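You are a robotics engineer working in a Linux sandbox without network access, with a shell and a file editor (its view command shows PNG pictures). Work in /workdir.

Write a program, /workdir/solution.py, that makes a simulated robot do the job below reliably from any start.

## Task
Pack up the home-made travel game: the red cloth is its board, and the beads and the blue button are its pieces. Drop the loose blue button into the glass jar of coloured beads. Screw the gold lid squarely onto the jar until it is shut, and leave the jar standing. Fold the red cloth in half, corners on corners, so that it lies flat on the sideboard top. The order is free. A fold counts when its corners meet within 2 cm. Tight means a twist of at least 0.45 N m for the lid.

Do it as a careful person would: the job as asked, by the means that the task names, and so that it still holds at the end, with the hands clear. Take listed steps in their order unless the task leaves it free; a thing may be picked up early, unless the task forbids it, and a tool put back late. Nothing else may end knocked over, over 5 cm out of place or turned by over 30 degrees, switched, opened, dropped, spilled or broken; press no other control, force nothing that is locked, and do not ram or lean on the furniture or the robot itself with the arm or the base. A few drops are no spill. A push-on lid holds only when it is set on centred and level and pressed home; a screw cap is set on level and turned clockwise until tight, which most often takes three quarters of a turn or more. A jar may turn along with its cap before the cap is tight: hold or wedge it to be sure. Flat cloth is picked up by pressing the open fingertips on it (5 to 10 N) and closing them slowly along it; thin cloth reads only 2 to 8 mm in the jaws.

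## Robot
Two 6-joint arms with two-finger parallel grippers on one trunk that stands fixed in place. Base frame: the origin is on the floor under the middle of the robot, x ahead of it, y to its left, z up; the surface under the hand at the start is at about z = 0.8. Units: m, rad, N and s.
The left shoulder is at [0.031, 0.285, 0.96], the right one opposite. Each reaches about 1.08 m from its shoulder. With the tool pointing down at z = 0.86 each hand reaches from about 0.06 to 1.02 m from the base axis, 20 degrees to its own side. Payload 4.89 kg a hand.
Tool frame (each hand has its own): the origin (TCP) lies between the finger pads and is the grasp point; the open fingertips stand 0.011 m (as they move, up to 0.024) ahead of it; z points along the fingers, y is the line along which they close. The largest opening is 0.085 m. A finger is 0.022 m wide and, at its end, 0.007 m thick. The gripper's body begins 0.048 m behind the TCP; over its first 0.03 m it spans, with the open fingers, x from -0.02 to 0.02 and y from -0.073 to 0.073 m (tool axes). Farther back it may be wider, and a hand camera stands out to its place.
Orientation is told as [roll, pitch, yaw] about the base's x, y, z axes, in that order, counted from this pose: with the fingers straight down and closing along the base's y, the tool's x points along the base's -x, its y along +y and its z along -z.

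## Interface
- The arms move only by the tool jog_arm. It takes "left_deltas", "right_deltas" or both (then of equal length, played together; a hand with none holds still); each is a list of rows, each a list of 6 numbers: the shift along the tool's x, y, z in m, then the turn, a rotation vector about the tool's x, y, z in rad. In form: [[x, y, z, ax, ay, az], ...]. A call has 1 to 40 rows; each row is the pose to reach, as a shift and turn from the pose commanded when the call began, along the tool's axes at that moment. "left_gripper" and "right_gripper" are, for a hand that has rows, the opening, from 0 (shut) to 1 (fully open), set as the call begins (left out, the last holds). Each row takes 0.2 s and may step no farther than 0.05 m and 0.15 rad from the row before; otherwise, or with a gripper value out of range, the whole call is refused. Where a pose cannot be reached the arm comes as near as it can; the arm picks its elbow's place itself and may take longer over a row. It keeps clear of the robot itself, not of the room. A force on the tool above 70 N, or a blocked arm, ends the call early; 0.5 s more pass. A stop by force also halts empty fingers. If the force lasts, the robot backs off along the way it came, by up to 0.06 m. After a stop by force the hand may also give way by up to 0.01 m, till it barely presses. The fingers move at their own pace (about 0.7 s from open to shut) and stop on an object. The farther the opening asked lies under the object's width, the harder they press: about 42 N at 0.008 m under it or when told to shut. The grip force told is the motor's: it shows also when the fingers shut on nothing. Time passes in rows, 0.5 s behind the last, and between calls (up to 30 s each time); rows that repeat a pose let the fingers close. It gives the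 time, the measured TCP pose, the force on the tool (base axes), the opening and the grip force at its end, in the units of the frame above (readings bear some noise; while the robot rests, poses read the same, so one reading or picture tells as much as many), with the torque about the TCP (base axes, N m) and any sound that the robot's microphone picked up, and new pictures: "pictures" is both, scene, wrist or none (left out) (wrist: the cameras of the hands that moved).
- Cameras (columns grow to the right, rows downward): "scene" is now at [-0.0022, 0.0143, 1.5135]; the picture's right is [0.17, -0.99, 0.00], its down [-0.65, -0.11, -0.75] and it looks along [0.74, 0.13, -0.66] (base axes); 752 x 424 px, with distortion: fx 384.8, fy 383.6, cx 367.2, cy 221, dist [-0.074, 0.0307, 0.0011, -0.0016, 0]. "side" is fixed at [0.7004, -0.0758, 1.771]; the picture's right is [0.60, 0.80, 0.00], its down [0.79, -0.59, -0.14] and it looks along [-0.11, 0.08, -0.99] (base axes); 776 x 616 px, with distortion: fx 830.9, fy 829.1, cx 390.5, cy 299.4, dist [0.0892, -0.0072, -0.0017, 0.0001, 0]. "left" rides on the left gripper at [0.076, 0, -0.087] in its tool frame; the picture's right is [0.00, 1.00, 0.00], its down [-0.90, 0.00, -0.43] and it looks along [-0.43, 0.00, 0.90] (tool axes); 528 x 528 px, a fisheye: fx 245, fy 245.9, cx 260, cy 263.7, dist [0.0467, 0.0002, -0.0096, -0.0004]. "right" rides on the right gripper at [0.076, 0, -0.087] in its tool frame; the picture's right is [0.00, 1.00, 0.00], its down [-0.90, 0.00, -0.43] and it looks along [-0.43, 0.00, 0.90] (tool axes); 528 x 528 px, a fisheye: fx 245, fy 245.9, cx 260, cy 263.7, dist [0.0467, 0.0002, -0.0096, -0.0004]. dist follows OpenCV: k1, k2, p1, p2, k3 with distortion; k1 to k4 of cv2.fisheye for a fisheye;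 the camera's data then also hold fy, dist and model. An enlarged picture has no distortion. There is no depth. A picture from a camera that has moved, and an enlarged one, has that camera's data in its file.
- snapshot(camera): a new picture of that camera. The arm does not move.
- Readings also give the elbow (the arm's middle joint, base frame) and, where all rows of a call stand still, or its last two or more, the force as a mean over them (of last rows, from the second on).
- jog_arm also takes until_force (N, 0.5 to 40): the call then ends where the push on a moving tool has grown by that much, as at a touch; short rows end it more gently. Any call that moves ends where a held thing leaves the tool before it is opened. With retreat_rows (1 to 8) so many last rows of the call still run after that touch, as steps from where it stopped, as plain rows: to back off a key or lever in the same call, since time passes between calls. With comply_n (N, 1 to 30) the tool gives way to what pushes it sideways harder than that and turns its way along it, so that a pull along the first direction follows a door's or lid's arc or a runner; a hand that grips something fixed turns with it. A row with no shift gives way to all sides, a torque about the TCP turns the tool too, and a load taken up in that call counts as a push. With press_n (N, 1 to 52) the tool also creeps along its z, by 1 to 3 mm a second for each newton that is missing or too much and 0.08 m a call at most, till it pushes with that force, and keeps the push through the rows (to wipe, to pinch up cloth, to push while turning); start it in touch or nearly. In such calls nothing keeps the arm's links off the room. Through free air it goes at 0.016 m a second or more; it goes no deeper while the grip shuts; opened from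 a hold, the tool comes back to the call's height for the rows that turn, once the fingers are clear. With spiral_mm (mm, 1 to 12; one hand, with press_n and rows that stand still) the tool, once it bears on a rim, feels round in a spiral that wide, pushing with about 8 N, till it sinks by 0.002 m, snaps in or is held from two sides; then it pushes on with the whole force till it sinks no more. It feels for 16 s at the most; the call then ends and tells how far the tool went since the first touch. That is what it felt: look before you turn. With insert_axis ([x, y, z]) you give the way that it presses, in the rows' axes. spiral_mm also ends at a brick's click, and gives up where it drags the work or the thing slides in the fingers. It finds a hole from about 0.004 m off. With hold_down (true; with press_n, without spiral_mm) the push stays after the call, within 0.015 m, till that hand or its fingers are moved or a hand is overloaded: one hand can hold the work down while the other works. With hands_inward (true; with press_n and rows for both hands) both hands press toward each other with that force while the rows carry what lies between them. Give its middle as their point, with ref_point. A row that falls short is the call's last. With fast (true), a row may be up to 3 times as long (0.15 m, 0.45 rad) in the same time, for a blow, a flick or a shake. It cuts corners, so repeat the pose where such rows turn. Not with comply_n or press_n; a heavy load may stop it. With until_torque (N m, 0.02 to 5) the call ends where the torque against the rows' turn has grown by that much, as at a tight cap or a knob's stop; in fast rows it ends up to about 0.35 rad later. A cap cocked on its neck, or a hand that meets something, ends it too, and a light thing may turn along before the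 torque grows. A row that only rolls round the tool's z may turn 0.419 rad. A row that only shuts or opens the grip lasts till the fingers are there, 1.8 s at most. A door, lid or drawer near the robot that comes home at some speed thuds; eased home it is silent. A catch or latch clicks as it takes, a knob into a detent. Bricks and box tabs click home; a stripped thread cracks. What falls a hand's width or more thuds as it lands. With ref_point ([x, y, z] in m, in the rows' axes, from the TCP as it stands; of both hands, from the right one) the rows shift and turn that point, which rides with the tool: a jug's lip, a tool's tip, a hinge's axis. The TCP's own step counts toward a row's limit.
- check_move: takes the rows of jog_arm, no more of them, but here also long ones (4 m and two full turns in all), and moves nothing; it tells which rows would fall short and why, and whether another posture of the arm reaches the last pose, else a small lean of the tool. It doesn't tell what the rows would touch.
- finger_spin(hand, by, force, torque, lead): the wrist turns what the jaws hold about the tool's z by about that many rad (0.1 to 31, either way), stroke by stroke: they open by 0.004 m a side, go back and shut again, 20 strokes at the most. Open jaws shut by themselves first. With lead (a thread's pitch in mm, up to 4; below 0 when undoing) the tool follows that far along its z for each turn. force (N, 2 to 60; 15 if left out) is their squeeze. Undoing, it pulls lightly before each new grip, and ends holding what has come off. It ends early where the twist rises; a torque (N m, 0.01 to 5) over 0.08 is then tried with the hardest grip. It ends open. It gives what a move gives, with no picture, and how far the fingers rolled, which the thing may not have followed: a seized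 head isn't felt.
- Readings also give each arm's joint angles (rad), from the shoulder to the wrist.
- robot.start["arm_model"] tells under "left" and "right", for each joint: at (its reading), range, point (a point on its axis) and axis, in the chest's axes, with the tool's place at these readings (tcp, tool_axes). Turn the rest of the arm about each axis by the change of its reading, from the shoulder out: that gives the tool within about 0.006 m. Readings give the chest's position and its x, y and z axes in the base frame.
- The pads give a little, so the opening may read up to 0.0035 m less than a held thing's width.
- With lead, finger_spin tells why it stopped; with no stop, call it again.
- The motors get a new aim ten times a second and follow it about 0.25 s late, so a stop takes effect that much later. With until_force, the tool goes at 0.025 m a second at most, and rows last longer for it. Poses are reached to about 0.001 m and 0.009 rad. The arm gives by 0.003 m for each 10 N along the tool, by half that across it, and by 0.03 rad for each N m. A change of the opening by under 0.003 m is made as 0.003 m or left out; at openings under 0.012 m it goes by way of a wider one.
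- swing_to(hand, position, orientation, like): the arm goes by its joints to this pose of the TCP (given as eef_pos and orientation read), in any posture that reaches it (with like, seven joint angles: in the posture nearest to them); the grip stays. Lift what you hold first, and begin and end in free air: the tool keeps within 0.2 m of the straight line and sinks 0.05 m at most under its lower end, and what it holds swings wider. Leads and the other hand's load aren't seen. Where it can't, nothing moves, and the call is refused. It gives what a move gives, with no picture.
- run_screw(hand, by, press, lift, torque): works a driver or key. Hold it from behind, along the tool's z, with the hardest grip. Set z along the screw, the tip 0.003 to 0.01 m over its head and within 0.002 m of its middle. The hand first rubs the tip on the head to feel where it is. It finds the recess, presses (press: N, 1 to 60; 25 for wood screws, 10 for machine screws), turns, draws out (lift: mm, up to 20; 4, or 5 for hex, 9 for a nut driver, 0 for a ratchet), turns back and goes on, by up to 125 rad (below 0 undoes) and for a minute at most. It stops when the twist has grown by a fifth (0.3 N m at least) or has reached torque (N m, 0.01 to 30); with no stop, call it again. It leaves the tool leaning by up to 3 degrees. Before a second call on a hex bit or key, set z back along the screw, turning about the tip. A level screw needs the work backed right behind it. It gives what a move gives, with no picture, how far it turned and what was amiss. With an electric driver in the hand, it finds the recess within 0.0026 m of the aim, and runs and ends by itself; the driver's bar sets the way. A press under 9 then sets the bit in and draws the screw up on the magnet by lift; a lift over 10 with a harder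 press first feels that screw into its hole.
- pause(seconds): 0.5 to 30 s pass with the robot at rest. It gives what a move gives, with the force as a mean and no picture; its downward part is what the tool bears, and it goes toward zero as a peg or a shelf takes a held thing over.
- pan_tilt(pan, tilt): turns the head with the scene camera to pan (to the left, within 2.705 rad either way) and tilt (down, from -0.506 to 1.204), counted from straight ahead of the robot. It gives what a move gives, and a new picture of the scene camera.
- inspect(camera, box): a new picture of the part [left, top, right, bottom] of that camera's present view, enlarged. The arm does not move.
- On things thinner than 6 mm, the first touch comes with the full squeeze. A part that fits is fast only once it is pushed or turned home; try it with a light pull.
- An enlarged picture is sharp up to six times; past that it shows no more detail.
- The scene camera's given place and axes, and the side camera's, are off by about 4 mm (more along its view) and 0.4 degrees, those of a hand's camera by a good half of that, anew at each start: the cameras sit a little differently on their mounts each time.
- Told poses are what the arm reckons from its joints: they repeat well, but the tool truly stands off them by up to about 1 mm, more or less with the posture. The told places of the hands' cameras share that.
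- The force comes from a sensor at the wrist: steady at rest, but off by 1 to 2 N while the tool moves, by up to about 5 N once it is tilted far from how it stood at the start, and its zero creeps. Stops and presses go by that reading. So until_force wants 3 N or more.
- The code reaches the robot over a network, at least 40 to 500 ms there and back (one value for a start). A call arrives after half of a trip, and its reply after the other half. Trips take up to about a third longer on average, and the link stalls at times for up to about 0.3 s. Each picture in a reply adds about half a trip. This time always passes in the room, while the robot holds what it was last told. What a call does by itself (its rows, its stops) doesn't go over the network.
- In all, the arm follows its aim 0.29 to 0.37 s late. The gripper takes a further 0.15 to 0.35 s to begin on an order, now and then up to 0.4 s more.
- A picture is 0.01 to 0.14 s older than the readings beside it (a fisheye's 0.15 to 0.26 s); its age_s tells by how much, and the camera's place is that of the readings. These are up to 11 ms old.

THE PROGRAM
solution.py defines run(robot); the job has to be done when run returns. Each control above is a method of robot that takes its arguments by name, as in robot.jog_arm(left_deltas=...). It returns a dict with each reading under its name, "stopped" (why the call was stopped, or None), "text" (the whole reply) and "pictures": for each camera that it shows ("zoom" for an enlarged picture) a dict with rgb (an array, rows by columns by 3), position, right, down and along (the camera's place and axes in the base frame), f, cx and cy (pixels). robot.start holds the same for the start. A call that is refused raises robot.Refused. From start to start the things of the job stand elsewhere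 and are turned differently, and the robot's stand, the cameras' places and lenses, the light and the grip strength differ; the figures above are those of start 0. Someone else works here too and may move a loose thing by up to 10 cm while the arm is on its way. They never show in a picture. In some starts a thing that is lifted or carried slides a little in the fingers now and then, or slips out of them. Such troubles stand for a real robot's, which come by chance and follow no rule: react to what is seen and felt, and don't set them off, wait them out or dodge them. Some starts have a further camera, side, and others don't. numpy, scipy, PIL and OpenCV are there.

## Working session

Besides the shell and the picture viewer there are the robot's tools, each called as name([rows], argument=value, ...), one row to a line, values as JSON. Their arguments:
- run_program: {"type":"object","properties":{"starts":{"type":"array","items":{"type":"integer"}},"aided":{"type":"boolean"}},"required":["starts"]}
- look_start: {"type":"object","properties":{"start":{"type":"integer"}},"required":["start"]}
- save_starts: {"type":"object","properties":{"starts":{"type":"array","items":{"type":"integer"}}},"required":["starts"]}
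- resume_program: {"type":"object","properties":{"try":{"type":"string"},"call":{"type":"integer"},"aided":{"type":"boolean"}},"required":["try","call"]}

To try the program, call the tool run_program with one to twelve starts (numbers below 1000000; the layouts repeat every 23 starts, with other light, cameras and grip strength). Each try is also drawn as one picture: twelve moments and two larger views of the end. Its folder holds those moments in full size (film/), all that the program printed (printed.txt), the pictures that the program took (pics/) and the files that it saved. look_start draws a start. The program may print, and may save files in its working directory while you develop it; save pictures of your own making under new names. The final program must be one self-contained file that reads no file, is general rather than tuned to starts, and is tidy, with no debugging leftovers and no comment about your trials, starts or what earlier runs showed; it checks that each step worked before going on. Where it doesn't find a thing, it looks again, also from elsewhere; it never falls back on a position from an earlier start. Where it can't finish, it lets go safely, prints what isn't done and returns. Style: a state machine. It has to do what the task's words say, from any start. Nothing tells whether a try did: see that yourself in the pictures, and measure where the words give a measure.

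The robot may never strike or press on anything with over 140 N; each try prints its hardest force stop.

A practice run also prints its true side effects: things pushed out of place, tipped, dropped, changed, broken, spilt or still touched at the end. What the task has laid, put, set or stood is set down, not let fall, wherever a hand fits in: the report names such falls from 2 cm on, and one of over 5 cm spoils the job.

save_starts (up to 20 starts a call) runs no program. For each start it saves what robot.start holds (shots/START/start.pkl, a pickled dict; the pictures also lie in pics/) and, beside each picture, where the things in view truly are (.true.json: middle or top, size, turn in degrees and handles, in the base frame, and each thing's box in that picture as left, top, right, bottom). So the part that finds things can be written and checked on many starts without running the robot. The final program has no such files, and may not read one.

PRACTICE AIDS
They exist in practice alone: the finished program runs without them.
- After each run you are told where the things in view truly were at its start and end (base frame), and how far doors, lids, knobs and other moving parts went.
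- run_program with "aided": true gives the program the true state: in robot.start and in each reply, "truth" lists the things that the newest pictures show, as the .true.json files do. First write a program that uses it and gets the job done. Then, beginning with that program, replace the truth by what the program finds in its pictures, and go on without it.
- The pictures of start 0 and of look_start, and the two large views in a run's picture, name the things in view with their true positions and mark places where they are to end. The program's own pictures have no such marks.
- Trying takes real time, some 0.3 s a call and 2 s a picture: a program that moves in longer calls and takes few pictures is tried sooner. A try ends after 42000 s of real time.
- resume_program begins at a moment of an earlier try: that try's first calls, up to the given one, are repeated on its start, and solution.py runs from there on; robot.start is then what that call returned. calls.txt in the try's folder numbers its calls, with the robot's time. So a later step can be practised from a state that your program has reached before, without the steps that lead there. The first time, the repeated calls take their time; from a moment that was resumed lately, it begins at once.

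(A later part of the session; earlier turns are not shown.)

run_program(starts=[212,213,214,215,216,217,218,219,220,221,222])

```text
start 212: the program ran to its end; ended at 323 s after 139 calls; force stops 0; side effects: none; picture: runs/043_start212/film.png
truly, at the start (base frame, m): button middle [0.83, -0.186, 0.802], turned 92.0 degrees; bead jar middle [1.002, 0.183, 0.854], turned -95.0 degrees; red patch middle [0.72, -0.02, 0.8], its own corners [[0.589, -0.096, 0.8], [0.839, -0.114, 0.8], [0.851, 0.056, 0.8], [0.601, 0.074, 0.8]], 100% lying open; sideboard top top [0.77, 0.15, 0.8], turned -90.0 degrees; press dial middle [0.561, 0.29, 0.85], turned to 0.0 degrees (shut 0.0, open 270.0); press power key middle [0.568, 0.355, 0.832], slid to -0.0 (shut 0.0, open 0.002); press platen middle [0.737, 0.57, 1.048], turned to 55.0 degrees (shut 0.0, open 55.0); heat press middle [0.722, 0.485, 0.867], turned -90.0 degrees; heat press cord middle [0.908, 0.303, 0.813]
truly, at the end (base frame, m): button middle [1.006, 0.192, 0.835], turned 89.0 degrees; bead jar middle [0.993, 0.184, 0.854], turned -95.0 degrees; red patch middle [0.658, -0.017, 0.802], its own corners [[0.596, -0.097, 0.8], [0.603, -0.096, 0.807], [0.615, 0.068, 0.805], [0.608, 0.072, 0.8]], 49% lying open; sideboard top top [0.77, 0.15, 0.8], turned -90.0 degrees; press dial middle [0.561, 0.29, 0.85], turned to 0.0 degrees (shut 0.0, open 270.0); press power key middle [0.568, 0.355, 0.832], slid to -0.0 (shut 0.0, open 0.002); heart pattern middle [0.635, -0.38, 0.8], its own corners [[0.525, -0.235, 0.8], [0.535, -0.532, 0.8], [0.745, -0.525, 0.8], [0.735, -0.228, 0.8]], 100% lying open
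truly, parts that move: press dial turns from 0 (shut) to 270 (open) degrees: 0 at the start, 0 to 0 on the way, 0 at the end; press power key slides from 0 (shut) to 2 (open) mm: -0 at the start, -0 to -0 on the way, -0 at the end; press platen turns from 0 (shut) to 55 (open) degrees: 55 at the start, 55 to 55 on the way, 55 at the end; small buttons drawer slides from 0 (shut) to 90 (open) mm: 0 at the start, 0 to 0 on the way, 0 at the end; small stones drawer slides from 0 (shut) to 90 (open) mm: 0 at the start, 0 to 0 on the way, 0 at the end; small thread drawer slides from 0 (shut) to 90 (open) mm: 0 at the start, 0 to 0 on the way, 0 at the end; small spares drawer slides from 0 (shut) to 90 (open) mm: 0 at the start, 0 to 0 on the way, 0 at the end; top sideboard drawer slides from 0 (shut) to 408 (open) mm: 0 at the start, 0 to 0 on the way, 0 at the end
0 s: find_board
0 s: survey
16 s: choose
16 s: bring_jar
53 s: choose
53 s: pick_button
73 s: drop_button
90 s: check_button
94 s: choose
94 s: bring_lid
123 s: hold_jar
149 s: pick_lid
164 s: seat_lid
180 s: screw_lid
215 s: tighten_lid
    0.68 N m after 0.70 turns
239 s: choose
239 s: pinch_cloth
256 s: fold_cloth
267 s: smooth_corners
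282 s: check_fold
283 s: choose
283 s: return_jar
316 s: choose
316 s: finish
done: the button is in the jar
done: the lid is screwed shut
done: the cloth is folded
done: the jar stands in its own place

start 213: the program ran to its end; ended at 284 s after 127 calls; force stops 0; side effects: none; picture: runs/043_start213/film.png
truly, at the start (base frame, m): button middle [0.6, -0.244, 0.802], turned -124.0 degrees; bead jar middle [0.796, -0.121, 0.854], turned 126.0 degrees; red patch middle [0.62, -0.07, 0.8], its own corners [[0.489, -0.146, 0.8], [0.739, -0.164, 0.8], [0.751, 0.006, 0.8], [0.501, 0.023, 0.8]], 100% lying open; sideboard top top [0.67, 0.1, 0.8], turned -90.0 degrees; press dial middle [0.461, 0.24, 0.85], turned to 0.0 degrees (shut 0.0, open 270.0); heart pattern middle [0.535, -0.43, 0.8], its own corners [[0.425, -0.285, 0.8], [0.435, -0.582, 0.8], [0.645, -0.575, 0.8], [0.635, -0.278, 0.8]], 100% lying open; press power key middle [0.468, 0.305, 0.832], slid to -0.0 (shut 0.0, open 0.002); small buttons drawer middle [0.851, -0.409, 0.885], slid to 0.0 (shut 0.0, open 0.09); pen pot middle [0.86, -0.23, 0.849], turned -90.0 degrees; thread spool middle [0.82, -0.491, 0.892], turned -90.0 degrees; pot lid middle [0.824, -0.397, 0.83], turned -90.0 degrees
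truly, at the end (base frame, m): button middle [0.808, -0.125, 0.834], turned -165.0 degrees; bead jar middle [0.797, -0.12, 0.854], turned 121.0 degrees; red patch middle [0.561, -0.064, 0.802], its own corners [[0.498, -0.143, 0.8], [0.491, -0.14, 0.808], [0.518, 0.025, 0.809], [0.514, 0.026, 0.8]], 50% lying open; sideboard top top [0.67, 0.1, 0.8], turned -90.0 degrees; press dial middle [0.461, 0.24, 0.85], turned to 0.0 degrees (shut 0.0, open 270.0); press power key middle [0.468, 0.305, 0.832], slid to -0.0 (shut 0.0, open 0.002); heart pattern middle [0.535, -0.43, 0.8], its own corners [[0.425, -0.285, 0.8], [0.435, -0.582, 0.8], [0.645, -0.575, 0.8], [0.635, -0.278, 0.8]], 100% lying open; press platen middle [0.637, 0.52, 1.048], turned to 55.0 degrees (shut 0.0, open 55.0); heat press middle [0.623, 0.435, 0.867], turned -90.0 degrees
truly, parts that move: press dial turns from 0 (shut) to 270 (open) degrees: 0 at the start, 0 to 0 on the way, 0 at the end; press power key slides from 0 (shut) to 2 (open) mm: -0 at the start, -0 to -0 on the way, -0 at the end; small buttons drawer slides from 0 (shut) to 90 (open) mm: 0 at the start, 0 to 0 on the way, 0 at the end; small stones drawer slides from 0 (shut) to 90 (open) mm: 0 at the start, 0 to 0 on the way, 0 at the end; small thread drawer slides from 0 (shut) to 90 (open) mm: 0 at the start, 0 to 0 on the way, 0 at the end; small spares drawer slides from 0 (shut) to 90 (open) mm: 0 at the start, 0 to 0 on the way, 0 at the end; press platen turns from 0 (shut) to 55 (open) degrees: 55 at the start, 55 to 55 on the way, 55 at the end; top sideboard drawer slides from 0 (shut) to 408 (open) mm: 0 at the start, 0 to 0 on the way, 0 at the end
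0 s: find_board
0 s: survey
16 s: choose
16 s: bring_jar
50 s: choose
50 s: pick_button
64 s: drop_button
82 s: check_button
86 s: choose
86 s: bring_lid
86 s: hold_jar
109 s: pick_lid
124 s: seat_lid
142 s: screw_lid
175 s: tighten_lid
    0.66 N m after 0.70 turns
200 s: choose
200 s: pinch_cloth
220 s: fold_cloth
232 s: smooth_corners
246 s: check_fold
248 s: choose
248 s: return_jar
278 s: choose
278 s: finish
done: the button is in the jar
done: the lid is screwed shut
done: the cloth is folded
done: the jar stands in its own place

start 214: the program ran to its end; ended at 353 s after 172 calls; force stops 0; side effects: none; picture: runs/043_start214/film.png
truly, at the start (base frame, m): button middle [0.498, -0.149, 0.802], turned -51.0 degrees; bead jar middle [0.813, 0.068, 0.854], turned -14.0 degrees; red patch middle [0.62, 0.03, 0.8], its own corners [[0.489, -0.046, 0.8], [0.739, -0.064, 0.8], [0.751, 0.106, 0.8], [0.501, 0.123, 0.8]], 100% lying open; sideboard top top [0.67, 0.2, 0.8], turned -90.0 degrees; press dial middle [0.461, 0.34, 0.85], turned to 0.0 degrees (shut 0.0, open 270.0); press power key middle [0.468, 0.405, 0.832], slid to -0.0 (shut 0.0, open 0.002); press platen middle [0.637, 0.62, 1.048], turned to 55.0 degrees (shut 0.0, open 55.0); heart pattern middle [0.535, -0.33, 0.8], its own corners [[0.425, -0.185, 0.8], [0.435, -0.482, 0.8], [0.645, -0.475, 0.8], [0.635, -0.178, 0.8]], 100% lying open; small buttons drawer middle [0.851, -0.309, 0.885], slid to 0.0 (shut 0.0, open 0.09); thread spool middle [0.82, -0.391, 0.892], turned -90.0 degrees; heat press middle [0.623, 0.535, 0.867], turned -90.0 degrees; pot lid middle [0.824, -0.297, 0.83], turned -90.0 degrees
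truly, at the end (base frame, m): button middle [0.817, 0.07, 0.835], turned -58.0 degrees; bead jar middle [0.814, 0.066, 0.854], turned -14.0 degrees; red patch middle [0.56, 0.036, 0.802], its own corners [[0.5, -0.046, 0.8], [0.493, -0.041, 0.808], [0.51, 0.124, 0.802], [0.51, 0.124, 0.8]], 49% lying open; sideboard top top [0.67, 0.2, 0.8], turned -90.0 degrees; press dial middle [0.461, 0.34, 0.85], turned to 0.0 degrees (shut 0.0, open 270.0); press power key middle [0.468, 0.405, 0.832], slid to -0.0 (shut 0.0, open 0.002); heart pattern middle [0.535, -0.33, 0.8], its own corners [[0.425, -0.185, 0.8], [0.435, -0.482, 0.8], [0.645, -0.475, 0.8], [0.635, -0.178, 0.8]], 100% lying open; heat press middle [0.623, 0.535, 0.867], turned -90.0 degrees
truly, parts that move: press dial turns from 0 (shut) to 270 (open) degrees: 0 at the start, 0 to 0 on the way, 0 at the end; press power key slides from 0 (shut) to 2 (open) mm: -0 at the start, -0 to -0 on the way, -0 at the end; press platen turns from 0 (shut) to 55 (open) degrees: 55 at the start, 55 to 55 on the way, 55 at the end; small buttons drawer slides from 0 (shut) to 90 (open) mm: 0 at the start, 0 to 0 on the way, 0 at the end; small stones drawer slides from 0 (shut) to 90 (open) mm: 0 at the start, 0 to 0 on the way, 0 at the end; small thread drawer slides from 0 (shut) to 90 (open) mm: 0 at the start, 0 to 0 on the way, 0 at the end; small spares drawer slides from 0 (shut) to 90 (open) mm: 0 at the start, 0 to 0 on the way, 0 at the end; top sideboard drawer slides from 0 (shut) to 408 (open) mm: 0 at the start, 0 to 0 on the way, 0 at the end
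0 s: find_board
0 s: survey
15 s: choose
15 s: bring_jar
47 s: choose
47 s: pick_button
64 s: drop_button
    a move was stopped: stopped in row 7 (right hand): the held thing left the tool; the commanded pose is now the measured one
68 s: recover
70 s: survey
86 s: choose
86 s: pick_button
108 s: drop_button
123 s: check_button
126 s: choose
126 s: bring_lid
126 s: hold_jar
150 s: pick_lid
164 s: seat_lid
180 s: screw_lid
212 s: tighten_lid
    0.69 N m after 0.69 turns
235 s: choose
235 s: pinch_cloth
254 s: fold_cloth
265 s: smooth_corners
279 s: check_fold
281 s: choose
281 s: return_jar
    a move was stopped: stopped in row 9 (left hand): the held thing left the tool; the commanded pose is now the measured one
301 s: recover
304 s: survey
319 s: choose
319 s: return_jar
348 s: choose
348 s: finish
done: the button is in the jar
done: the lid is screwed shut
done: the cloth is folded
done: the jar stands in its own place

start 215: the program ran to its end; ended at 309 s after 132 calls; force stops 0; side effects: none; picture: runs/043_start215/film.png
truly, at the start (base frame, m): button middle [0.909, -0.126, 0.802], turned 104.0 degrees; bead jar middle [0.805, -0.06, 0.854], turned 49.0 degrees; red patch middle [0.62, -0.07, 0.8], its own corners [[0.489, -0.146, 0.8], [0.739, -0.164, 0.8], [0.751, 0.006, 0.8], [0.501, 0.023, 0.8]], 100% lying open; sideboard top top [0.67, 0.1, 0.8], turned -90.0 degrees; press dial middle [0.461, 0.24, 0.85], turned to 0.0 degrees (shut 0.0, open 270.0); press power key middle [0.468, 0.305, 0.832], slid to -0.0 (shut 0.0, open 0.002); press platen middle [0.637, 0.52, 1.048], turned to 55.0 degrees (shut 0.0, open 55.0); heat press middle [0.623, 0.435, 0.867], turned -90.0 degrees; heat press cord middle [0.808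, 0.253, 0.813]; lid middle [0.82, 0.08, 0.807], turned -90.0 degrees
truly, at the end (base frame, m): button middle [0.808, -0.059, 0.834], turned 163.0 degrees; bead jar middle [0.807, -0.059, 0.854], turned 54.0 degrees; red patch middle [0.561, -0.067, 0.802], its own corners [[0.497, -0.146, 0.8], [0.499, -0.144, 0.805], [0.517, 0.018, 0.81], [0.513, 0.023, 0.8]], 49% lying open; sideboard top top [0.67, 0.1, 0.8], turned -90.0 degrees; press dial middle [0.461, 0.24, 0.85], turned to 0.0 degrees (shut 0.0, open 270.0); press power key middle [0.468, 0.305, 0.832], slid to -0.0 (shut 0.0, open 0.002); press platen middle [0.637, 0.52, 1.048], turned to 55.0 degrees (shut 0.0, open 55.0); heat press middle [0.623, 0.435, 0.867], turned -90.0 degrees; heart pattern middle [0.535, -0.43, 0.8], its own corners [[0.425, -0.285, 0.8], [0.435, -0.582, 0.8], [0.645, -0.575, 0.8], [0.635, -0.278, 0.8]], 100% lying open
truly, parts that move: press dial turns from 0 (shut) to 270 (open) degrees: 0 at the start, 0 to 0 on the way, 0 at the end; press power key slides from 0 (shut) to 2 (open) mm: -0 at the start, -0 to -0 on the way, -0 at the end; press platen turns from 0 (shut) to 55 (open) degrees: 55 at the start, 55 to 55 on the way, 55 at the end; small buttons drawer slides from 0 (shut) to 90 (open) mm: 0 at the start, 0 to 0 on the way, 0 at the end; small stones drawer slides from 0 (shut) to 90 (open) mm: 0 at the start, 0 to 0 on the way, 0 at the end; small thread drawer slides from 0 (shut) to 90 (open) mm: 0 at the start, 0 to 0 on the way, 0 at the end; small spares drawer slides from 0 (shut) to 90 (open) mm: 0 at the start, 0 to 0 on the way, 0 at the end; top sideboard drawer slides from 0 (shut) to 408 (open) mm: 0 at the start, 0 to 0 on the way, 0 at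 the end
0 s: find_board
0 s: survey
16 s: choose
16 s: bring_jar
51 s: choose
51 s: pick_button
51 s: draw_button_out
73 s: pick_button
88 s: drop_button
103 s: check_button
107 s: choose
107 s: bring_lid
107 s: hold_jar
131 s: pick_lid
146 s: seat_lid
165 s: screw_lid
199 s: tighten_lid
    0.68 N m after 0.70 turns
223 s: choose
223 s: pinch_cloth
243 s: fold_cloth
255 s: smooth_corners
270 s: check_fold
272 s: choose
272 s: return_jar
302 s: choose
302 s: finish
done: the button is in the jar
done: the lid is screwed shut
done: the cloth is folded
done: the jar stands in its own place

start 216: the program ran to its end; ended at 350 s after 164 calls; force stops 0; side effects: none; picture: runs/043_start216/film.png
truly, at the start (base frame, m): button middle [0.771, -0.371, 0.802], turned 89.0 degrees; bead jar middle [0.811, 0.031, 0.854], turned 75.0 degrees; red patch middle [0.671, -0.02, 0.8], its own corners [[0.54, -0.096, 0.8], [0.79, -0.114, 0.8], [0.802, 0.056, 0.8], [0.552, 0.074, 0.8]], 100% lying open; sideboard top top [0.72, 0.15, 0.8], turned -90.0 degrees; press dial middle [0.511, 0.29, 0.85], turned to 0.0 degrees (shut 0.0, open 270.0); press power key middle [0.518, 0.355, 0.832], slid to -0.0 (shut 0.0, open 0.002); press platen middle [0.687, 0.57, 1.048], turned to 55.0 degrees (shut 0.0, open 55.0); heat press middle [0.672, 0.485, 0.867], turned -90.0 degrees
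truly, at the end (base frame, m): button middle [0.809, 0.032, 0.835], turned 142.0 degrees; bead jar middle [0.813, 0.03, 0.854], turned 73.0 degrees; red patch middle [0.615, -0.014, 0.802], its own corners [[0.551, -0.094, 0.8], [0.554, -0.088, 0.801], [0.576, 0.074, 0.806], [0.566, 0.075, 0.8]], 49% lying open; sideboard top top [0.72, 0.15, 0.8], turned -90.0 degrees; press dial middle [0.511, 0.29, 0.85], turned to 0.0 degrees (shut 0.0, open 270.0); press power key middle [0.518, 0.355, 0.832], slid to -0.0 (shut 0.0, open 0.002); heart pattern middle [0.585, -0.38, 0.8], its own corners [[0.475, -0.235, 0.8], [0.485, -0.532, 0.8], [0.695, -0.525, 0.8], [0.685, -0.228, 0.8]], 100% lying open; heat press middle [0.672, 0.485, 0.867], turned -90.0 degrees
truly, parts that move: press dial turns from 0 (shut) to 270 (open) degrees: 0 at the start, 0 to 0 on the way, 0 at the end; press power key slides from 0 (shut) to 2 (open) mm: -0 at the start, -0 to -0 on the way, -0 at the end; press platen turns from 0 (shut) to 55 (open) degrees: 55 at the start, 55 to 55 on the way, 55 at the end; small buttons drawer slides from 0 (shut) to 90 (open) mm: 0 at the start, 0 to 0 on the way, 0 at the end; small stones drawer slides from 0 (shut) to 90 (open) mm: 0 at the start, 0 to 0 on the way, 0 at the end; small thread drawer slides from 0 (shut) to 90 (open) mm: 0 at the start, 0 to 0 on the way, 0 at the end; small spares drawer slides from 0 (shut) to 90 (open) mm: 0 at the start, 0 to 0 on the way, 0 at the end; top sideboard drawer slides from 0 (shut) to 408 (open) mm: 0 at the start, 0 to 0 on the way, 0 at the end
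0 s: find_board
0 s: survey
14 s: choose
14 s: bring_jar
44 s: choose
44 s: pick_button
62 s: drop_button
82 s: check_button
85 s: choose
85 s: bring_lid
85 s: hold_jar
108 s: pick_lid
120 s: seat_lid
    a move was stopped: stopped in row 14 (left hand): the held thing left the tool; the commanded pose is now the measured one
128 s: recover
140 s: survey
157 s: choose
157 s: bring_lid
157 s: hold_jar
185 s: pick_lid
198 s: seat_lid
221 s: screw_lid
252 s: tighten_lid
    0.67 N m after 0.69 turns
274 s: choose
274 s: pinch_cloth
292 s: fold_cloth
303 s: smooth_corners
316 s: check_fold
318 s: choose
318 s: return_jar
345 s: choose
345 s: finish
done: the button is in the jar
done: the lid is screwed shut
done: the cloth is folded
done: the jar stands in its own place

start 217: the program ran to its end; ended at 389 s after 203 calls; force stops 0; side effects: none; picture: runs/043_start217/film.png
truly, at the start (base frame, m): button middle [0.878, -0.215, 0.802], turned 101.0 degrees; bead jar middle [0.91, -0.108, 0.854], turned 160.0 degrees; red patch middle [0.72, -0.07, 0.8], its own corners [[0.589, -0.146, 0.8], [0.839, -0.164, 0.8], [0.851, 0.006, 0.8], [0.601, 0.023, 0.8]], 100% lying open; sideboard top top [0.77, 0.1, 0.8], turned -90.0 degrees; heart pattern middle [0.635, -0.43, 0.8], its own corners [[0.525, -0.285, 0.8], [0.535, -0.582, 0.8], [0.745, -0.575, 0.8], [0.735, -0.278, 0.8]], 100% lying open; press dial middle [0.561, 0.24, 0.85], turned to 0.0 degrees (shut 0.0, open 270.0); press power key middle [0.568, 0.305, 0.832], slid to -0.0 (shut 0.0, open 0.002); thread spool middle [0.92, -0.491, 0.892], turned -90.0 degrees; small buttons drawer middle [0.951, -0.409, 0.885], slid to 0.0 (shut 0.0, open 0.09); pot lid middle [0.924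, -0.397, 0.83], turned -90.0 degrees
truly, at the end (base frame, m): button middle [0.925, -0.124, 0.835], turned 99.0 degrees; bead jar middle [0.912, -0.107, 0.854], turned 168.0 degrees; red patch middle [0.677, -0.078, 0.804], its own corners [[0.602, -0.161, 0.8], [0.705, -0.156, 0.806], [0.678, 0.009, 0.802], [0.61, 0.009, 0.8]], 49% lying open; sideboard top top [0.77, 0.1, 0.8], turned -90.0 degrees; press dial middle [0.561, 0.24, 0.85], turned to 0.0 degrees (shut 0.0, open 270.0); press power key middle [0.568, 0.305, 0.832], slid to -0.0 (shut 0.0, open 0.002)
truly, parts that move: press dial turns from 0 (shut) to 270 (open) degrees: 0 at the start, 0 to 0 on the way, 0 at the end; press power key slides from 0 (shut) to 2 (open) mm: -0 at the start, -0 to -0 on the way, -0 at the end; small buttons drawer slides from 0 (shut) to 90 (open) mm: 0 at the start, 0 to 0 on the way, 0 at the end; small stones drawer slides from 0 (shut) to 90 (open) mm: 0 at the start, 0 to 0 on the way, 0 at the end; small thread drawer slides from 0 (shut) to 90 (open) mm: 0 at the start, 0 to 0 on the way, 0 at the end; small spares drawer slides from 0 (shut) to 90 (open) mm: 0 at the start, 0 to 0 on the way, 0 at the end; top sideboard drawer slides from 0 (shut) to 408 (open) mm: 0 at the start, 0 to 0 on the way, 0 at the end; press platen turns from 0 (shut) to 55 (open) degrees: 55 at the start, 55 to 55 on the way, 55 at the end
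0 s: find_board
0 s: survey
14 s: choose
14 s: bring_jar
47 s: choose
47 s: pick_button
61 s: drop_button
77 s: check_button
80 s: choose
80 s: bring_lid
108 s: hold_jar
133 s: pick_lid
146 s: seat_lid
162 s: screw_lid
194 s: tighten_lid
    0.69 N m after 0.70 turns
215 s: choose
215 s: pinch_cloth
234 s: fold_cloth
    a corner of the cloth has left the fingers
244 s: recover
249 s: survey
266 s: choose
266 s: pinch_cloth
    the cloth does not lie open
266 s: recover
266 s: survey
284 s: choose
284 s: pinch_cloth
    the cloth does not lie open
284 s: recover
284 s: survey
301 s: choose
301 s: pinch_cloth
    the cloth does not lie open
301 s: recover
301 s: survey
319 s: choose
319 s: pinch_cloth
    the cloth does not lie open
319 s: recover
319 s: survey
336 s: choose
336 s: pinch_cloth
    the cloth does not lie open
336 s: recover
336 s: survey
354 s: choose
354 s: return_jar
383 s: choose
383 s: finish
done: the button is in the jar
done: the lid is screwed shut
NOT done: the cloth is folded
done: the jar stands in its own place

start 218: the program ran to its end; ended at 299 s after 126 calls; force stops 0; side effects: none; picture: runs/043_start218/film.png
truly, at the start (base frame, m): button middle [0.525, -0.204, 0.802], turned -48.0 degrees; bead jar middle [0.781, -0.219, 0.854], turned 68.0 degrees; red patch middle [0.67, -0.02, 0.8], its own corners [[0.539, -0.096, 0.8], [0.789, -0.114, 0.8], [0.801, 0.056, 0.8], [0.551, 0.073, 0.8]], 100% lying open; sideboard top top [0.72, 0.15, 0.8], turned -90.0 degrees; press dial middle [0.511, 0.29, 0.85], turned to 0.0 degrees (shut 0.0, open 270.0); heart pattern middle [0.585, -0.38, 0.8], its own corners [[0.475, -0.235, 0.8], [0.485, -0.532, 0.8], [0.695, -0.525, 0.8], [0.685, -0.228, 0.8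]], 100% lying open
truly, at the end (base frame, m): button middle [0.783, -0.227, 0.835], turned -50.0 degrees; bead jar middle [0.784, -0.219, 0.854], turned 65.0 degrees; red patch middle [0.611, -0.016, 0.802], its own corners [[0.55, -0.098, 0.8], [0.549, -0.094, 0.802], [0.567, 0.071, 0.807], [0.56, 0.072, 0.8]], 49% lying open; sideboard top top [0.72, 0.15, 0.8], turned -90.0 degrees; press dial middle [0.511, 0.29, 0.85], turned to 0.0 degrees (shut 0.0, open 270.0); press power key middle [0.518, 0.355, 0.832], slid to -0.0 (shut 0.0, open 0.002); heart pattern middle [0.585, -0.38, 0.8], its own corners [[0.475, -0.235, 0.8], [0.485, -0.532, 0.8], [0.695, -0.525, 0.8], [0.685, -0.228, 0.8]], 100% lying open; heat press middle [0.673, 0.485, 0.867], turned -90.0 degrees
truly, parts that move: press dial turns from 0 (shut) to 270 (open) degrees: 0 at the start, 0 to 0 on the way, 0 at the end; small buttons drawer slides from 0 (shut) to 90 (open) mm: 0 at the start, 0 to 0 on the way, 0 at the end; press power key slides from 0 (shut) to 2 (open) mm: -0 at the start, -0 to -0 on the way, -0 at the end; small stones drawer slides from 0 (shut) to 90 (open) mm: 0 at the start, 0 to 0 on the way, 0 at the end; small thread drawer slides from 0 (shut) to 90 (open) mm: 0 at the start, 0 to 0 on the way, 0 at the end; small spares drawer slides from 0 (shut) to 90 (open) mm: 0 at the start, 0 to 0 on the way, 0 at the end; top sideboard drawer slides from 0 (shut) to 408 (open) mm: 0 at the start, 0 to 0 on the way, 0 at the end; press platen turns from 0 (shut) to 55 (open) degrees: 55 at the start, 55 to 55 on the way, 55 at the end
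0 s: find_board
0 s: survey
17 s: choose
17 s: bring_jar
54 s: choose
54 s: pick_button
70 s: drop_button
87 s: check_button
90 s: choose
90 s: bring_lid
90 s: hold_jar
115 s: pick_lid
130 s: seat_lid
148 s: screw_lid
183 s: tighten_lid
    0.66 N m after 0.70 turns
209 s: choose
209 s: pinch_cloth
229 s: fold_cloth
242 s: smooth_corners
256 s: check_fold
258 s: choose
258 s: return_jar
293 s: choose
293 s: finish
done: the button is in the jar
done: the lid is screwed shut
done: the cloth is folded
done: the jar stands in its own place

start 219: the program ran to its end; ended at 337 s after 133 calls; force stops 0; side effects: none; picture: runs/043_start219/film.png
truly, at the start (base frame, m): button middle [0.772, -0.323, 0.802], turned -45.0 degrees; bead jar middle [0.821, -0.085, 0.854], turned 170.0 degrees; red patch middle [0.62, -0.07, 0.8], its own corners [[0.489, -0.146, 0.8], [0.739, -0.164, 0.8], [0.751, 0.006, 0.8], [0.501, 0.023, 0.8]], 100% lying open; sideboard top top [0.67, 0.1, 0.8], turned -90.0 degrees; press dial middle [0.461, 0.24, 0.85], turned to 0.0 degrees (shut 0.0, open 270.0); press power key middle [0.468, 0.305, 0.832], slid to -0.0 (shut 0.0, open 0.002); press platen middle [0.637, 0.52, 1.048], turned to 55.0 degrees (shut 0.0, open 55.0); heat press middle [0.623, 0.435, 0.867], turned -90.0 degrees; heart pattern middle [0.535, -0.43, 0.8], its own corners [[0.425, -0.285, 0.8], [0.435, -0.582, 0.8], [0.645, -0.575, 0.8], [0.635, -0.278, 0.8]], 100% lying open
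truly, at the end (base frame, m): button middle [0.835, -0.084, 0.835], turned -66.0 degrees; bead jar middle [0.823, -0.084, 0.854], turned 170.0 degrees; red patch middle [0.563, -0.065, 0.802], its own corners [[0.496, -0.143, 0.8], [0.502, -0.138, 0.807], [0.526, 0.023, 0.802], [0.518, 0.026, 0.8]], 49% lying open; sideboard top top [0.67, 0.1, 0.8], turned -90.0 degrees; press dial middle [0.461, 0.24, 0.85], turned to 0.0 degrees (shut 0.0, open 270.0); press power key middle [0.468, 0.305, 0.832], slid to -0.0 (shut 0.0, open 0.002); press platen middle [0.637, 0.52, 1.048], turned to 55.0 degrees (shut 0.0, open 55.0); heat press middle [0.623, 0.435, 0.867], turned -90.0 degrees; heart pattern middle [0.535, -0.43, 0.8], its own corners [[0.425, -0.285, 0.8], [0.435, -0.582, 0.8], [0.645, -0.575, 0.8], [0.635, -0.278, 0.8]], 100% lying open
truly, parts that move: press dial turns from 0 (shut) to 270 (open) degrees: 0 at the start, 0 to 0 on the way, 0 at the end; press power key slides from 0 (shut) to 2 (open) mm: -0 at the start, -0 to -0 on the way, -0 at the end; press platen turns from 0 (shut) to 55 (open) degrees: 55 at the start, 55 to 55 on the way, 55 at the end; small buttons drawer slides from 0 (shut) to 90 (open) mm: 0 at the start, 0 to 0 on the way, 0 at the end; small stones drawer slides from 0 (shut) to 90 (open) mm: 0 at the start, 0 to 0 on the way, 0 at the end; small thread drawer slides from 0 (shut) to 90 (open) mm: 0 at the start, 0 to 0 on the way, 0 at the end; small spares drawer slides from 0 (shut) to 90 (open) mm: 0 at the start, 0 to 0 on the way, 0 at the end; top sideboard drawer slides from 0 (shut) to 408 (open) mm: 0 at the start, 0 to 0 on the way, 0 at the end
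0 s: find_board
0 s: survey
19 s: choose
19 s: bring_jar
56 s: choose
56 s: pick_button
56 s: draw_button_out
76 s: pick_button
94 s: drop_button
114 s: check_button
118 s: choose
118 s: bring_lid
118 s: hold_jar
144 s: pick_lid
161 s: seat_lid
179 s: screw_lid
217 s: tighten_lid
    0.68 N m after 0.70 turns
244 s: choose
244 s: pinch_cloth
265 s: fold_cloth
279 s: smooth_corners
294 s: check_fold
296 s: choose
296 s: return_jar
330 s: choose
330 s: finish
done: the button is in the jar
done: the lid is screwed shut
done: the cloth is folded
done: the jar stands in its own place

start 220: the program ran to its end; ended at 269 s after 127 calls; force stops 0; side effects: none; picture: runs/043_start220/film.png
truly, at the start (base frame, m): button middle [0.747, -0.391, 0.802], turned -134.0 degrees; bead jar middle [0.893, -0.081, 0.854], turned 81.0 degrees; red patch middle [0.67, -0.02, 0.8], its own corners [[0.539, -0.096, 0.8], [0.789, -0.114, 0.8], [0.801, 0.056, 0.8], [0.551, 0.073, 0.8]], 100% lying open; sideboard top top [0.72, 0.15, 0.8], turned -90.0 degrees; press dial middle [0.511, 0.29, 0.85], turned to 0.0 degrees (shut 0.0, open 270.0); press power key middle [0.518, 0.355, 0.832], slid to -0.0 (shut 0.0, open 0.002); press platen middle [0.687, 0.57, 1.048], turned to 55.0 degrees (shut 0.0, open 55.0); heart pattern middle [0.585, -0.38, 0.8], its own corners [[0.475, -0.235, 0.8], [0.485, -0.532, 0.8], [0.695, -0.525, 0.8], [0.685, -0.228, 0.8]], 100% lying open
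truly, at the end (base frame, m): button middle [0.884, -0.081, 0.835], turned -148.0 degrees; bead jar middle [0.894, -0.081, 0.854], turned 81.0 degrees; red patch middle [0.613, -0.016, 0.802], its own corners [[0.552, -0.097, 0.8], [0.547, -0.091, 0.808], [0.567, 0.072, 0.81], [0.563, 0.072, 0.8]], 49% lying open; sideboard top top [0.72, 0.15, 0.8], turned -90.0 degrees; press dial middle [0.511, 0.29, 0.85], turned to 0.0 degrees (shut 0.0, open 270.0); press power key middle [0.518, 0.355, 0.832], slid to -0.0 (shut 0.0, open 0.002); heart pattern middle [0.585, -0.38, 0.8], its own corners [[0.475, -0.235, 0.8], [0.485, -0.532, 0.8], [0.695, -0.525, 0.8], [0.685, -0.228, 0.8]], 100% lying open; heat press middle [0.673, 0.485, 0.867], turned -90.0 degrees
truly, parts that move: press dial turns from 0 (shut) to 270 (open) degrees: 0 at the start, 0 to 0 on the way, 0 at the end; press power key slides from 0 (shut) to 2 (open) mm: -0 at the start, -0 to -0 on the way, -0 at the end; press platen turns from 0 (shut) to 55 (open) degrees: 55 at the start, 55 to 55 on the way, 55 at the end; small buttons drawer slides from 0 (shut) to 90 (open) mm: 0 at the start, 0 to 0 on the way, 0 at the end; small stones drawer slides from 0 (shut) to 90 (open) mm: 0 at the start, 0 to 0 on the way, 0 at the end; small thread drawer slides from 0 (shut) to 90 (open) mm: 0 at the start, 0 to 0 on the way, 0 at the end; small spares drawer slides from 0 (shut) to 90 (open) mm: 0 at the start, 0 to 0 on the way, 0 at the end; top sideboard drawer slides from 0 (shut) to 408 (open) mm: 0 at the start, 0 to 0 on the way, 0 at the end
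0 s: find_board
0 s: survey
15 s: choose
15 s: bring_jar
48 s: choose
48 s: pick_button
63 s: drop_button
82 s: check_button
85 s: choose
85 s: bring_lid
85 s: hold_jar
108 s: pick_lid
121 s: seat_lid
138 s: screw_lid
169 s: tighten_lid
    0.68 N m after 0.70 turns
191 s: choose
191 s: pinch_cloth
210 s: fold_cloth
220 s: smooth_corners
234 s: check_fold
235 s: choose
235 s: return_jar
264 s: choose
264 s: finish
done: the button is in the jar
done: the lid is screwed shut
done: the cloth is folded
done: the jar stands in its own place

start 221: the program ran to its end; ended at 336 s after 148 calls; force stops 0; side effects: none; picture: runs/043_start221/film.png
truly, at the start (base frame, m): button middle [0.723, -0.279, 0.802], turned 99.0 degrees; bead jar middle [0.843, 0.03, 0.854], turned 121.0 degrees; red patch middle [0.67, 0.03, 0.8], its own corners [[0.539, -0.046, 0.8], [0.789, -0.064, 0.8], [0.801, 0.106, 0.8], [0.551, 0.123, 0.8]], 100% lying open; sideboard top top [0.72, 0.2, 0.8], turned -90.0 degrees; heart pattern middle [0.585, -0.33, 0.8], its own corners [[0.475, -0.185, 0.8], [0.485, -0.482, 0.8], [0.695, -0.475, 0.8], [0.685, -0.178, 0.8]], 100% lying open; press dial middle [0.511, 0.34, 0.85], turned to 0.0 degrees (shut 0.0, open 270.0); thread spool middle [0.87, -0.391, 0.892], turned -90.0 degrees; press power key middle [0.518, 0.405, 0.832], slid to -0.0 (shut 0.0, open 0.002); press platen middle [0.687, 0.62, 1.048], turned to 55.0 degrees (shut 0.0, open 55.0); small buttons drawer middle [0.901, -0.309, 0.885], slid to 0.0 (shut 0.0, open 0.09); pot lid middle [0.874, -0.297, 0.83], turned -90.0 degrees; small thread drawer middle [0.901, -0.411, 0.885], slid to 0.0 (shut 0.0, open 0.09); trimmings box middle [0.905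, -0.36, 0.864], turned -90.0 degrees; heat press middle [0.673, 0.535, 0.867], turned -90.0 degrees; small stones drawer middle [0.901, -0.309, 0.822], slid to 0.0 (shut 0.0, open 0.09); pen pot middle [0.91, -0.13, 0.849], turned -90.0 degrees
truly, at the end (base frame, m): button middle [0.843, 0.03, 0.834], turned 54.0 degrees; bead jar middle [0.845, 0.029, 0.854], turned 122.0 degrees; red patch middle [0.612, 0.035, 0.802], its own corners [[0.55, -0.046, 0.8], [0.544, -0.042, 0.81], [0.563, 0.123, 0.808], [0.563, 0.123, 0.8]], 50% lying open; sideboard top top [0.72, 0.2, 0.8], turned -90.0 degrees; press dial middle [0.511, 0.34, 0.85], turned to 0.0 degrees (shut 0.0, open 270.0); press power key middle [0.518, 0.405, 0.832], slid to -0.0 (shut 0.0, open 0.002); heart pattern middle [0.585, -0.33, 0.8], its own corners [[0.475, -0.185, 0.8], [0.485, -0.482, 0.8], [0.695, -0.475, 0.8], [0.685, -0.178, 0.8]], 100% lying open
truly, parts that move: press dial turns from 0 (shut) to 270 (open) degrees: 0 at the start, 0 to 0 on the way, 0 at the end; press power key slides from 0 (shut) to 2 (open) mm: -0 at the start, -0 to -0 on the way, -0 at the end; press platen turns from 0 (shut) to 55 (open) degrees: 55 at the start, 55 to 55 on the way, 55 at the end; small buttons drawer slides from 0 (shut) to 90 (open) mm: 0 at the start, 0 to 0 on the way, 0 at the end; small thread drawer slides from 0 (shut) to 90 (open) mm: 0 at the start, 0 to 0 on the way, 0 at the end; small stones drawer slides from 0 (shut) to 90 (open) mm: 0 at the start, 0 to 0 on the way, 0 at the end; small spares drawer slides from 0 (shut) to 90 (open) mm: 0 at the start, 0 to 0 on the way, 0 at the end; top sideboard drawer slides from 0 (shut) to 408 (open) mm: 0 at the start, 0 to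 0 on the way, 0 at the end
0 s: find_board
0 s: survey
16 s: choose
16 s: bring_jar
51 s: choose
51 s: pick_button
    the jaws read 0.0 mm, which is not the button
70 s: recover
73 s: survey
91 s: choose
91 s: pick_button
115 s: drop_button
134 s: check_button
138 s: choose
138 s: bring_lid
138 s: hold_jar
162 s: pick_lid
177 s: seat_lid
194 s: screw_lid
228 s: tighten_lid
    0.66 N m after 0.70 turns
251 s: choose
251 s: pinch_cloth
271 s: fold_cloth
283 s: smooth_corners
298 s: check_fold
299 s: choose
299 s: return_jar
330 s: choose
330 s: finish
done: the button is in the jar
done: the lid is screwed shut
done: the cloth is folded
done: the jar stands in its own place

start 222: the program ran to its end; ended at 320 s after 134 calls; force stops 0; side effects: none; picture: runs/043_start222/film.png
truly, at the start (base frame, m): button middle [0.796, -0.355, 0.802], turned 4.0 degrees; bead jar middle [0.839, 0.018, 0.854], turned 32.0 degrees; red patch middle [0.67, -0.02, 0.8], its own corners [[0.539, -0.096, 0.8], [0.789, -0.114, 0.8], [0.801, 0.056, 0.8], [0.551, 0.074, 0.8]], 100% lying open; sideboard top top [0.72, 0.15, 0.8], turned -90.0 degrees; press dial middle [0.511, 0.29, 0.85], turned to 0.0 degrees (shut 0.0, open 270.0); press power key middle [0.518, 0.355, 0.832], slid to -0.0 (shut 0.0, open 0.002); press platen middle [0.687, 0.57, 1.048], turned to 55.0 degrees (shut 0.0, open 55.0); heat press middle [0.672, 0.485, 0.867], turned -90.0 degrees
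truly, at the end (base frame, m): button middle [0.846, 0.012, 0.834], turned 83.0 degrees; bead jar middle [0.84, 0.017, 0.854], turned 31.0 degrees; red patch middle [0.611, -0.015, 0.802], its own corners [[0.549, -0.096, 0.8], [0.543, -0.092, 0.809], [0.56, 0.073, 0.808], [0.563, 0.073, 0.8]], 50% lying open; sideboard top top [0.72, 0.15, 0.8], turned -90.0 degrees; press dial middle [0.511, 0.29, 0.85], turned to 0.0 degrees (shut 0.0, open 270.0); press power key middle [0.518, 0.355, 0.832], slid to -0.0 (shut 0.0, open 0.002); heart pattern middle [0.585, -0.38, 0.8], its own corners [[0.475, -0.235, 0.8], [0.485, -0.532, 0.8], [0.695, -0.525, 0.8], [0.685, -0.228, 0.8]], 100% lying open; heat press middle [0.672, 0.485, 0.867], turned -90.0 degrees
truly, parts that move: press dial turns from 0 (shut) to 270 (open) degrees: 0 at the start, 0 to 0 on the way, 0 at the end; press power key slides from 0 (shut) to 2 (open) mm: -0 at the start, -0 to -0 on the way, -0 at the end; press platen turns from 0 (shut) to 55 (open) degrees: 55 at the start, 55 to 55 on the way, 55 at the end; small buttons drawer slides from 0 (shut) to 90 (open) mm: 0 at the start, 0 to 0 on the way, 0 at the end; small stones drawer slides from 0 (shut) to 90 (open) mm: 0 at the start, 0 to 0 on the way, 0 at the end; small thread drawer slides from 0 (shut) to 90 (open) mm: 0 at the start, 0 to 0 on the way, 0 at the end; small spares drawer slides from 0 (shut) to 90 (open) mm: 0 at the start, 0 to 0 on the way, 0 at the end; top sideboard drawer slides from 0 (shut) to 408 (open) mm: 0 at the start, 0 to 0 on the way, 0 at the end
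0 s: find_board
0 s: survey
17 s: choose
17 s: bring_jar
52 s: choose
52 s: pick_button
52 s: draw_button_out
75 s: pick_button
90 s: drop_button
110 s: check_button
114 s: choose
114 s: bring_lid
114 s: hold_jar
139 s: pick_lid
154 s: seat_lid
174 s: screw_lid
209 s: tighten_lid
    0.67 N m after 0.70 turns
234 s: choose
234 s: pinch_cloth
254 s: fold_cloth
266 s: smooth_corners
281 s: check_fold
283 s: choose
283 s: return_jar
314 s: choose
314 s: finish
done: the button is in the jar
done: the lid is screwed shut
done: the cloth is folded
done: the jar stands in its own place
```

```bash
cd /workdir && ls runs/043_start217 runs/043_start217/pics | head -150 | tr '\n' ' '; echo; grep -n "" runs/043_start217/calls.txt | sed -n 108,135p | cut -c1-330
```

```text
runs/043_start217: calls.txt film film.png pics printed.txt solution.py  runs/043_start217/pics: 000_left.json 000_left.png 000_right.json 000_right.png 000_scene.json 000_scene.png 000_side.json 000_side.png 002_left.json 002_left.png 003_right.json 003_right.png 006_left.json 006_left.png 007_right.json 007_right.png 009_left.json 009_left.png 010_right.json 010_right.png 013_left.json 013_left.png 014_right.json 014_right.png 018_right.json 018_right.png 021_right.json 021_right.png 030_right.json 030_right.png 032_right.json 032_right.png 035_right.json 035_right.png 043_right.json 043_right.png 050_right.json 050_right.png 054_left.json 054_left.png 057_left.json 057_left.png 066_left.json 066_left.png 074_left.json 074_left.png 077_left.json 077_left.png 080_left.json 080_left.png 082_left.json 082_left.png 086_left.json 086_left.png 091_left.json 091_left.png 121_left.json 121_left.png 128_left.json 128_left.png 129_right.json 129_right.png 137_left.json 137_left.png 138_right.json 138_right.png 146_left.json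 146_left.png 147_right.json 147_right.png 149_left.json 149_left.png 150_right.json 150_right.png 152_left.json 152_left.png 153_right.json 153_right.png 155_left.json 155_left.png 156_right.json 156_right.png 159_left.json 159_left.png 160_right.json 160_right.png 162_left.json 162_left.png 163_right.json 163_right.png 165_left.json 165_left.png 166_right.json 166_right.png 168_left.json 168_left.png 169_right.json 169_right.png 172_left.json 172_left.png 173_right.json 173_right.png 175_left.json 175_left.png 176_right.json 176_right.png 178_left.json 178_left.png 179_right.json 179_right.png 181_left.json 181_left.png 182_right.json 182_right.png 185_left.json 185_left.png 186_right.json 186_right.png 188_left.json 188_left.png 189_right.json 189_right.png 191_left.json 191_left.png 192_right.json 192_right.png 194_left.json 194_left.png 195_right.json 195_right.png 198_left.json 198_left.png 199_right.json 199_right.png 201_left.json 201_left.png 202_right.json 202_right.png 204_left.json 204_left.png 205_right.json 
108:108 233.8 s jog_arm
109:109 235.4 s jog_arm
110:110 237.3 s jog_arm
111:111 237.4 s snapshot
112:112 237.5 s snapshot
113:113 241.0 s jog_arm
114:114 244.1 s jog_arm
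115:115 245.9 s jog_arm
116:116 247.2 s jog_arm
117:117 249.0 s jog_arm
118:118 254.3 s jog_arm
119:119 254.4 s snapshot
120:120 254.6 s snapshot
121:121 258.1 s jog_arm
122:122 258.2 s snapshot
123:123 258.4 s snapshot
124:124 262.0 s jog_arm
125:125 262.1 s snapshot
126:126 262.2 s snapshot
127:127 265.9 s jog_arm
128:128 265.9 s snapshot
129:129 266.1 s snapshot
130:130 272.1 s jog_arm
131:131 272.2 s snapshot
132:132 272.3 s snapshot
133:133 276.0 s jog_arm
134:134 276.0 s snapshot
135:135 276.2 s snapshot
```

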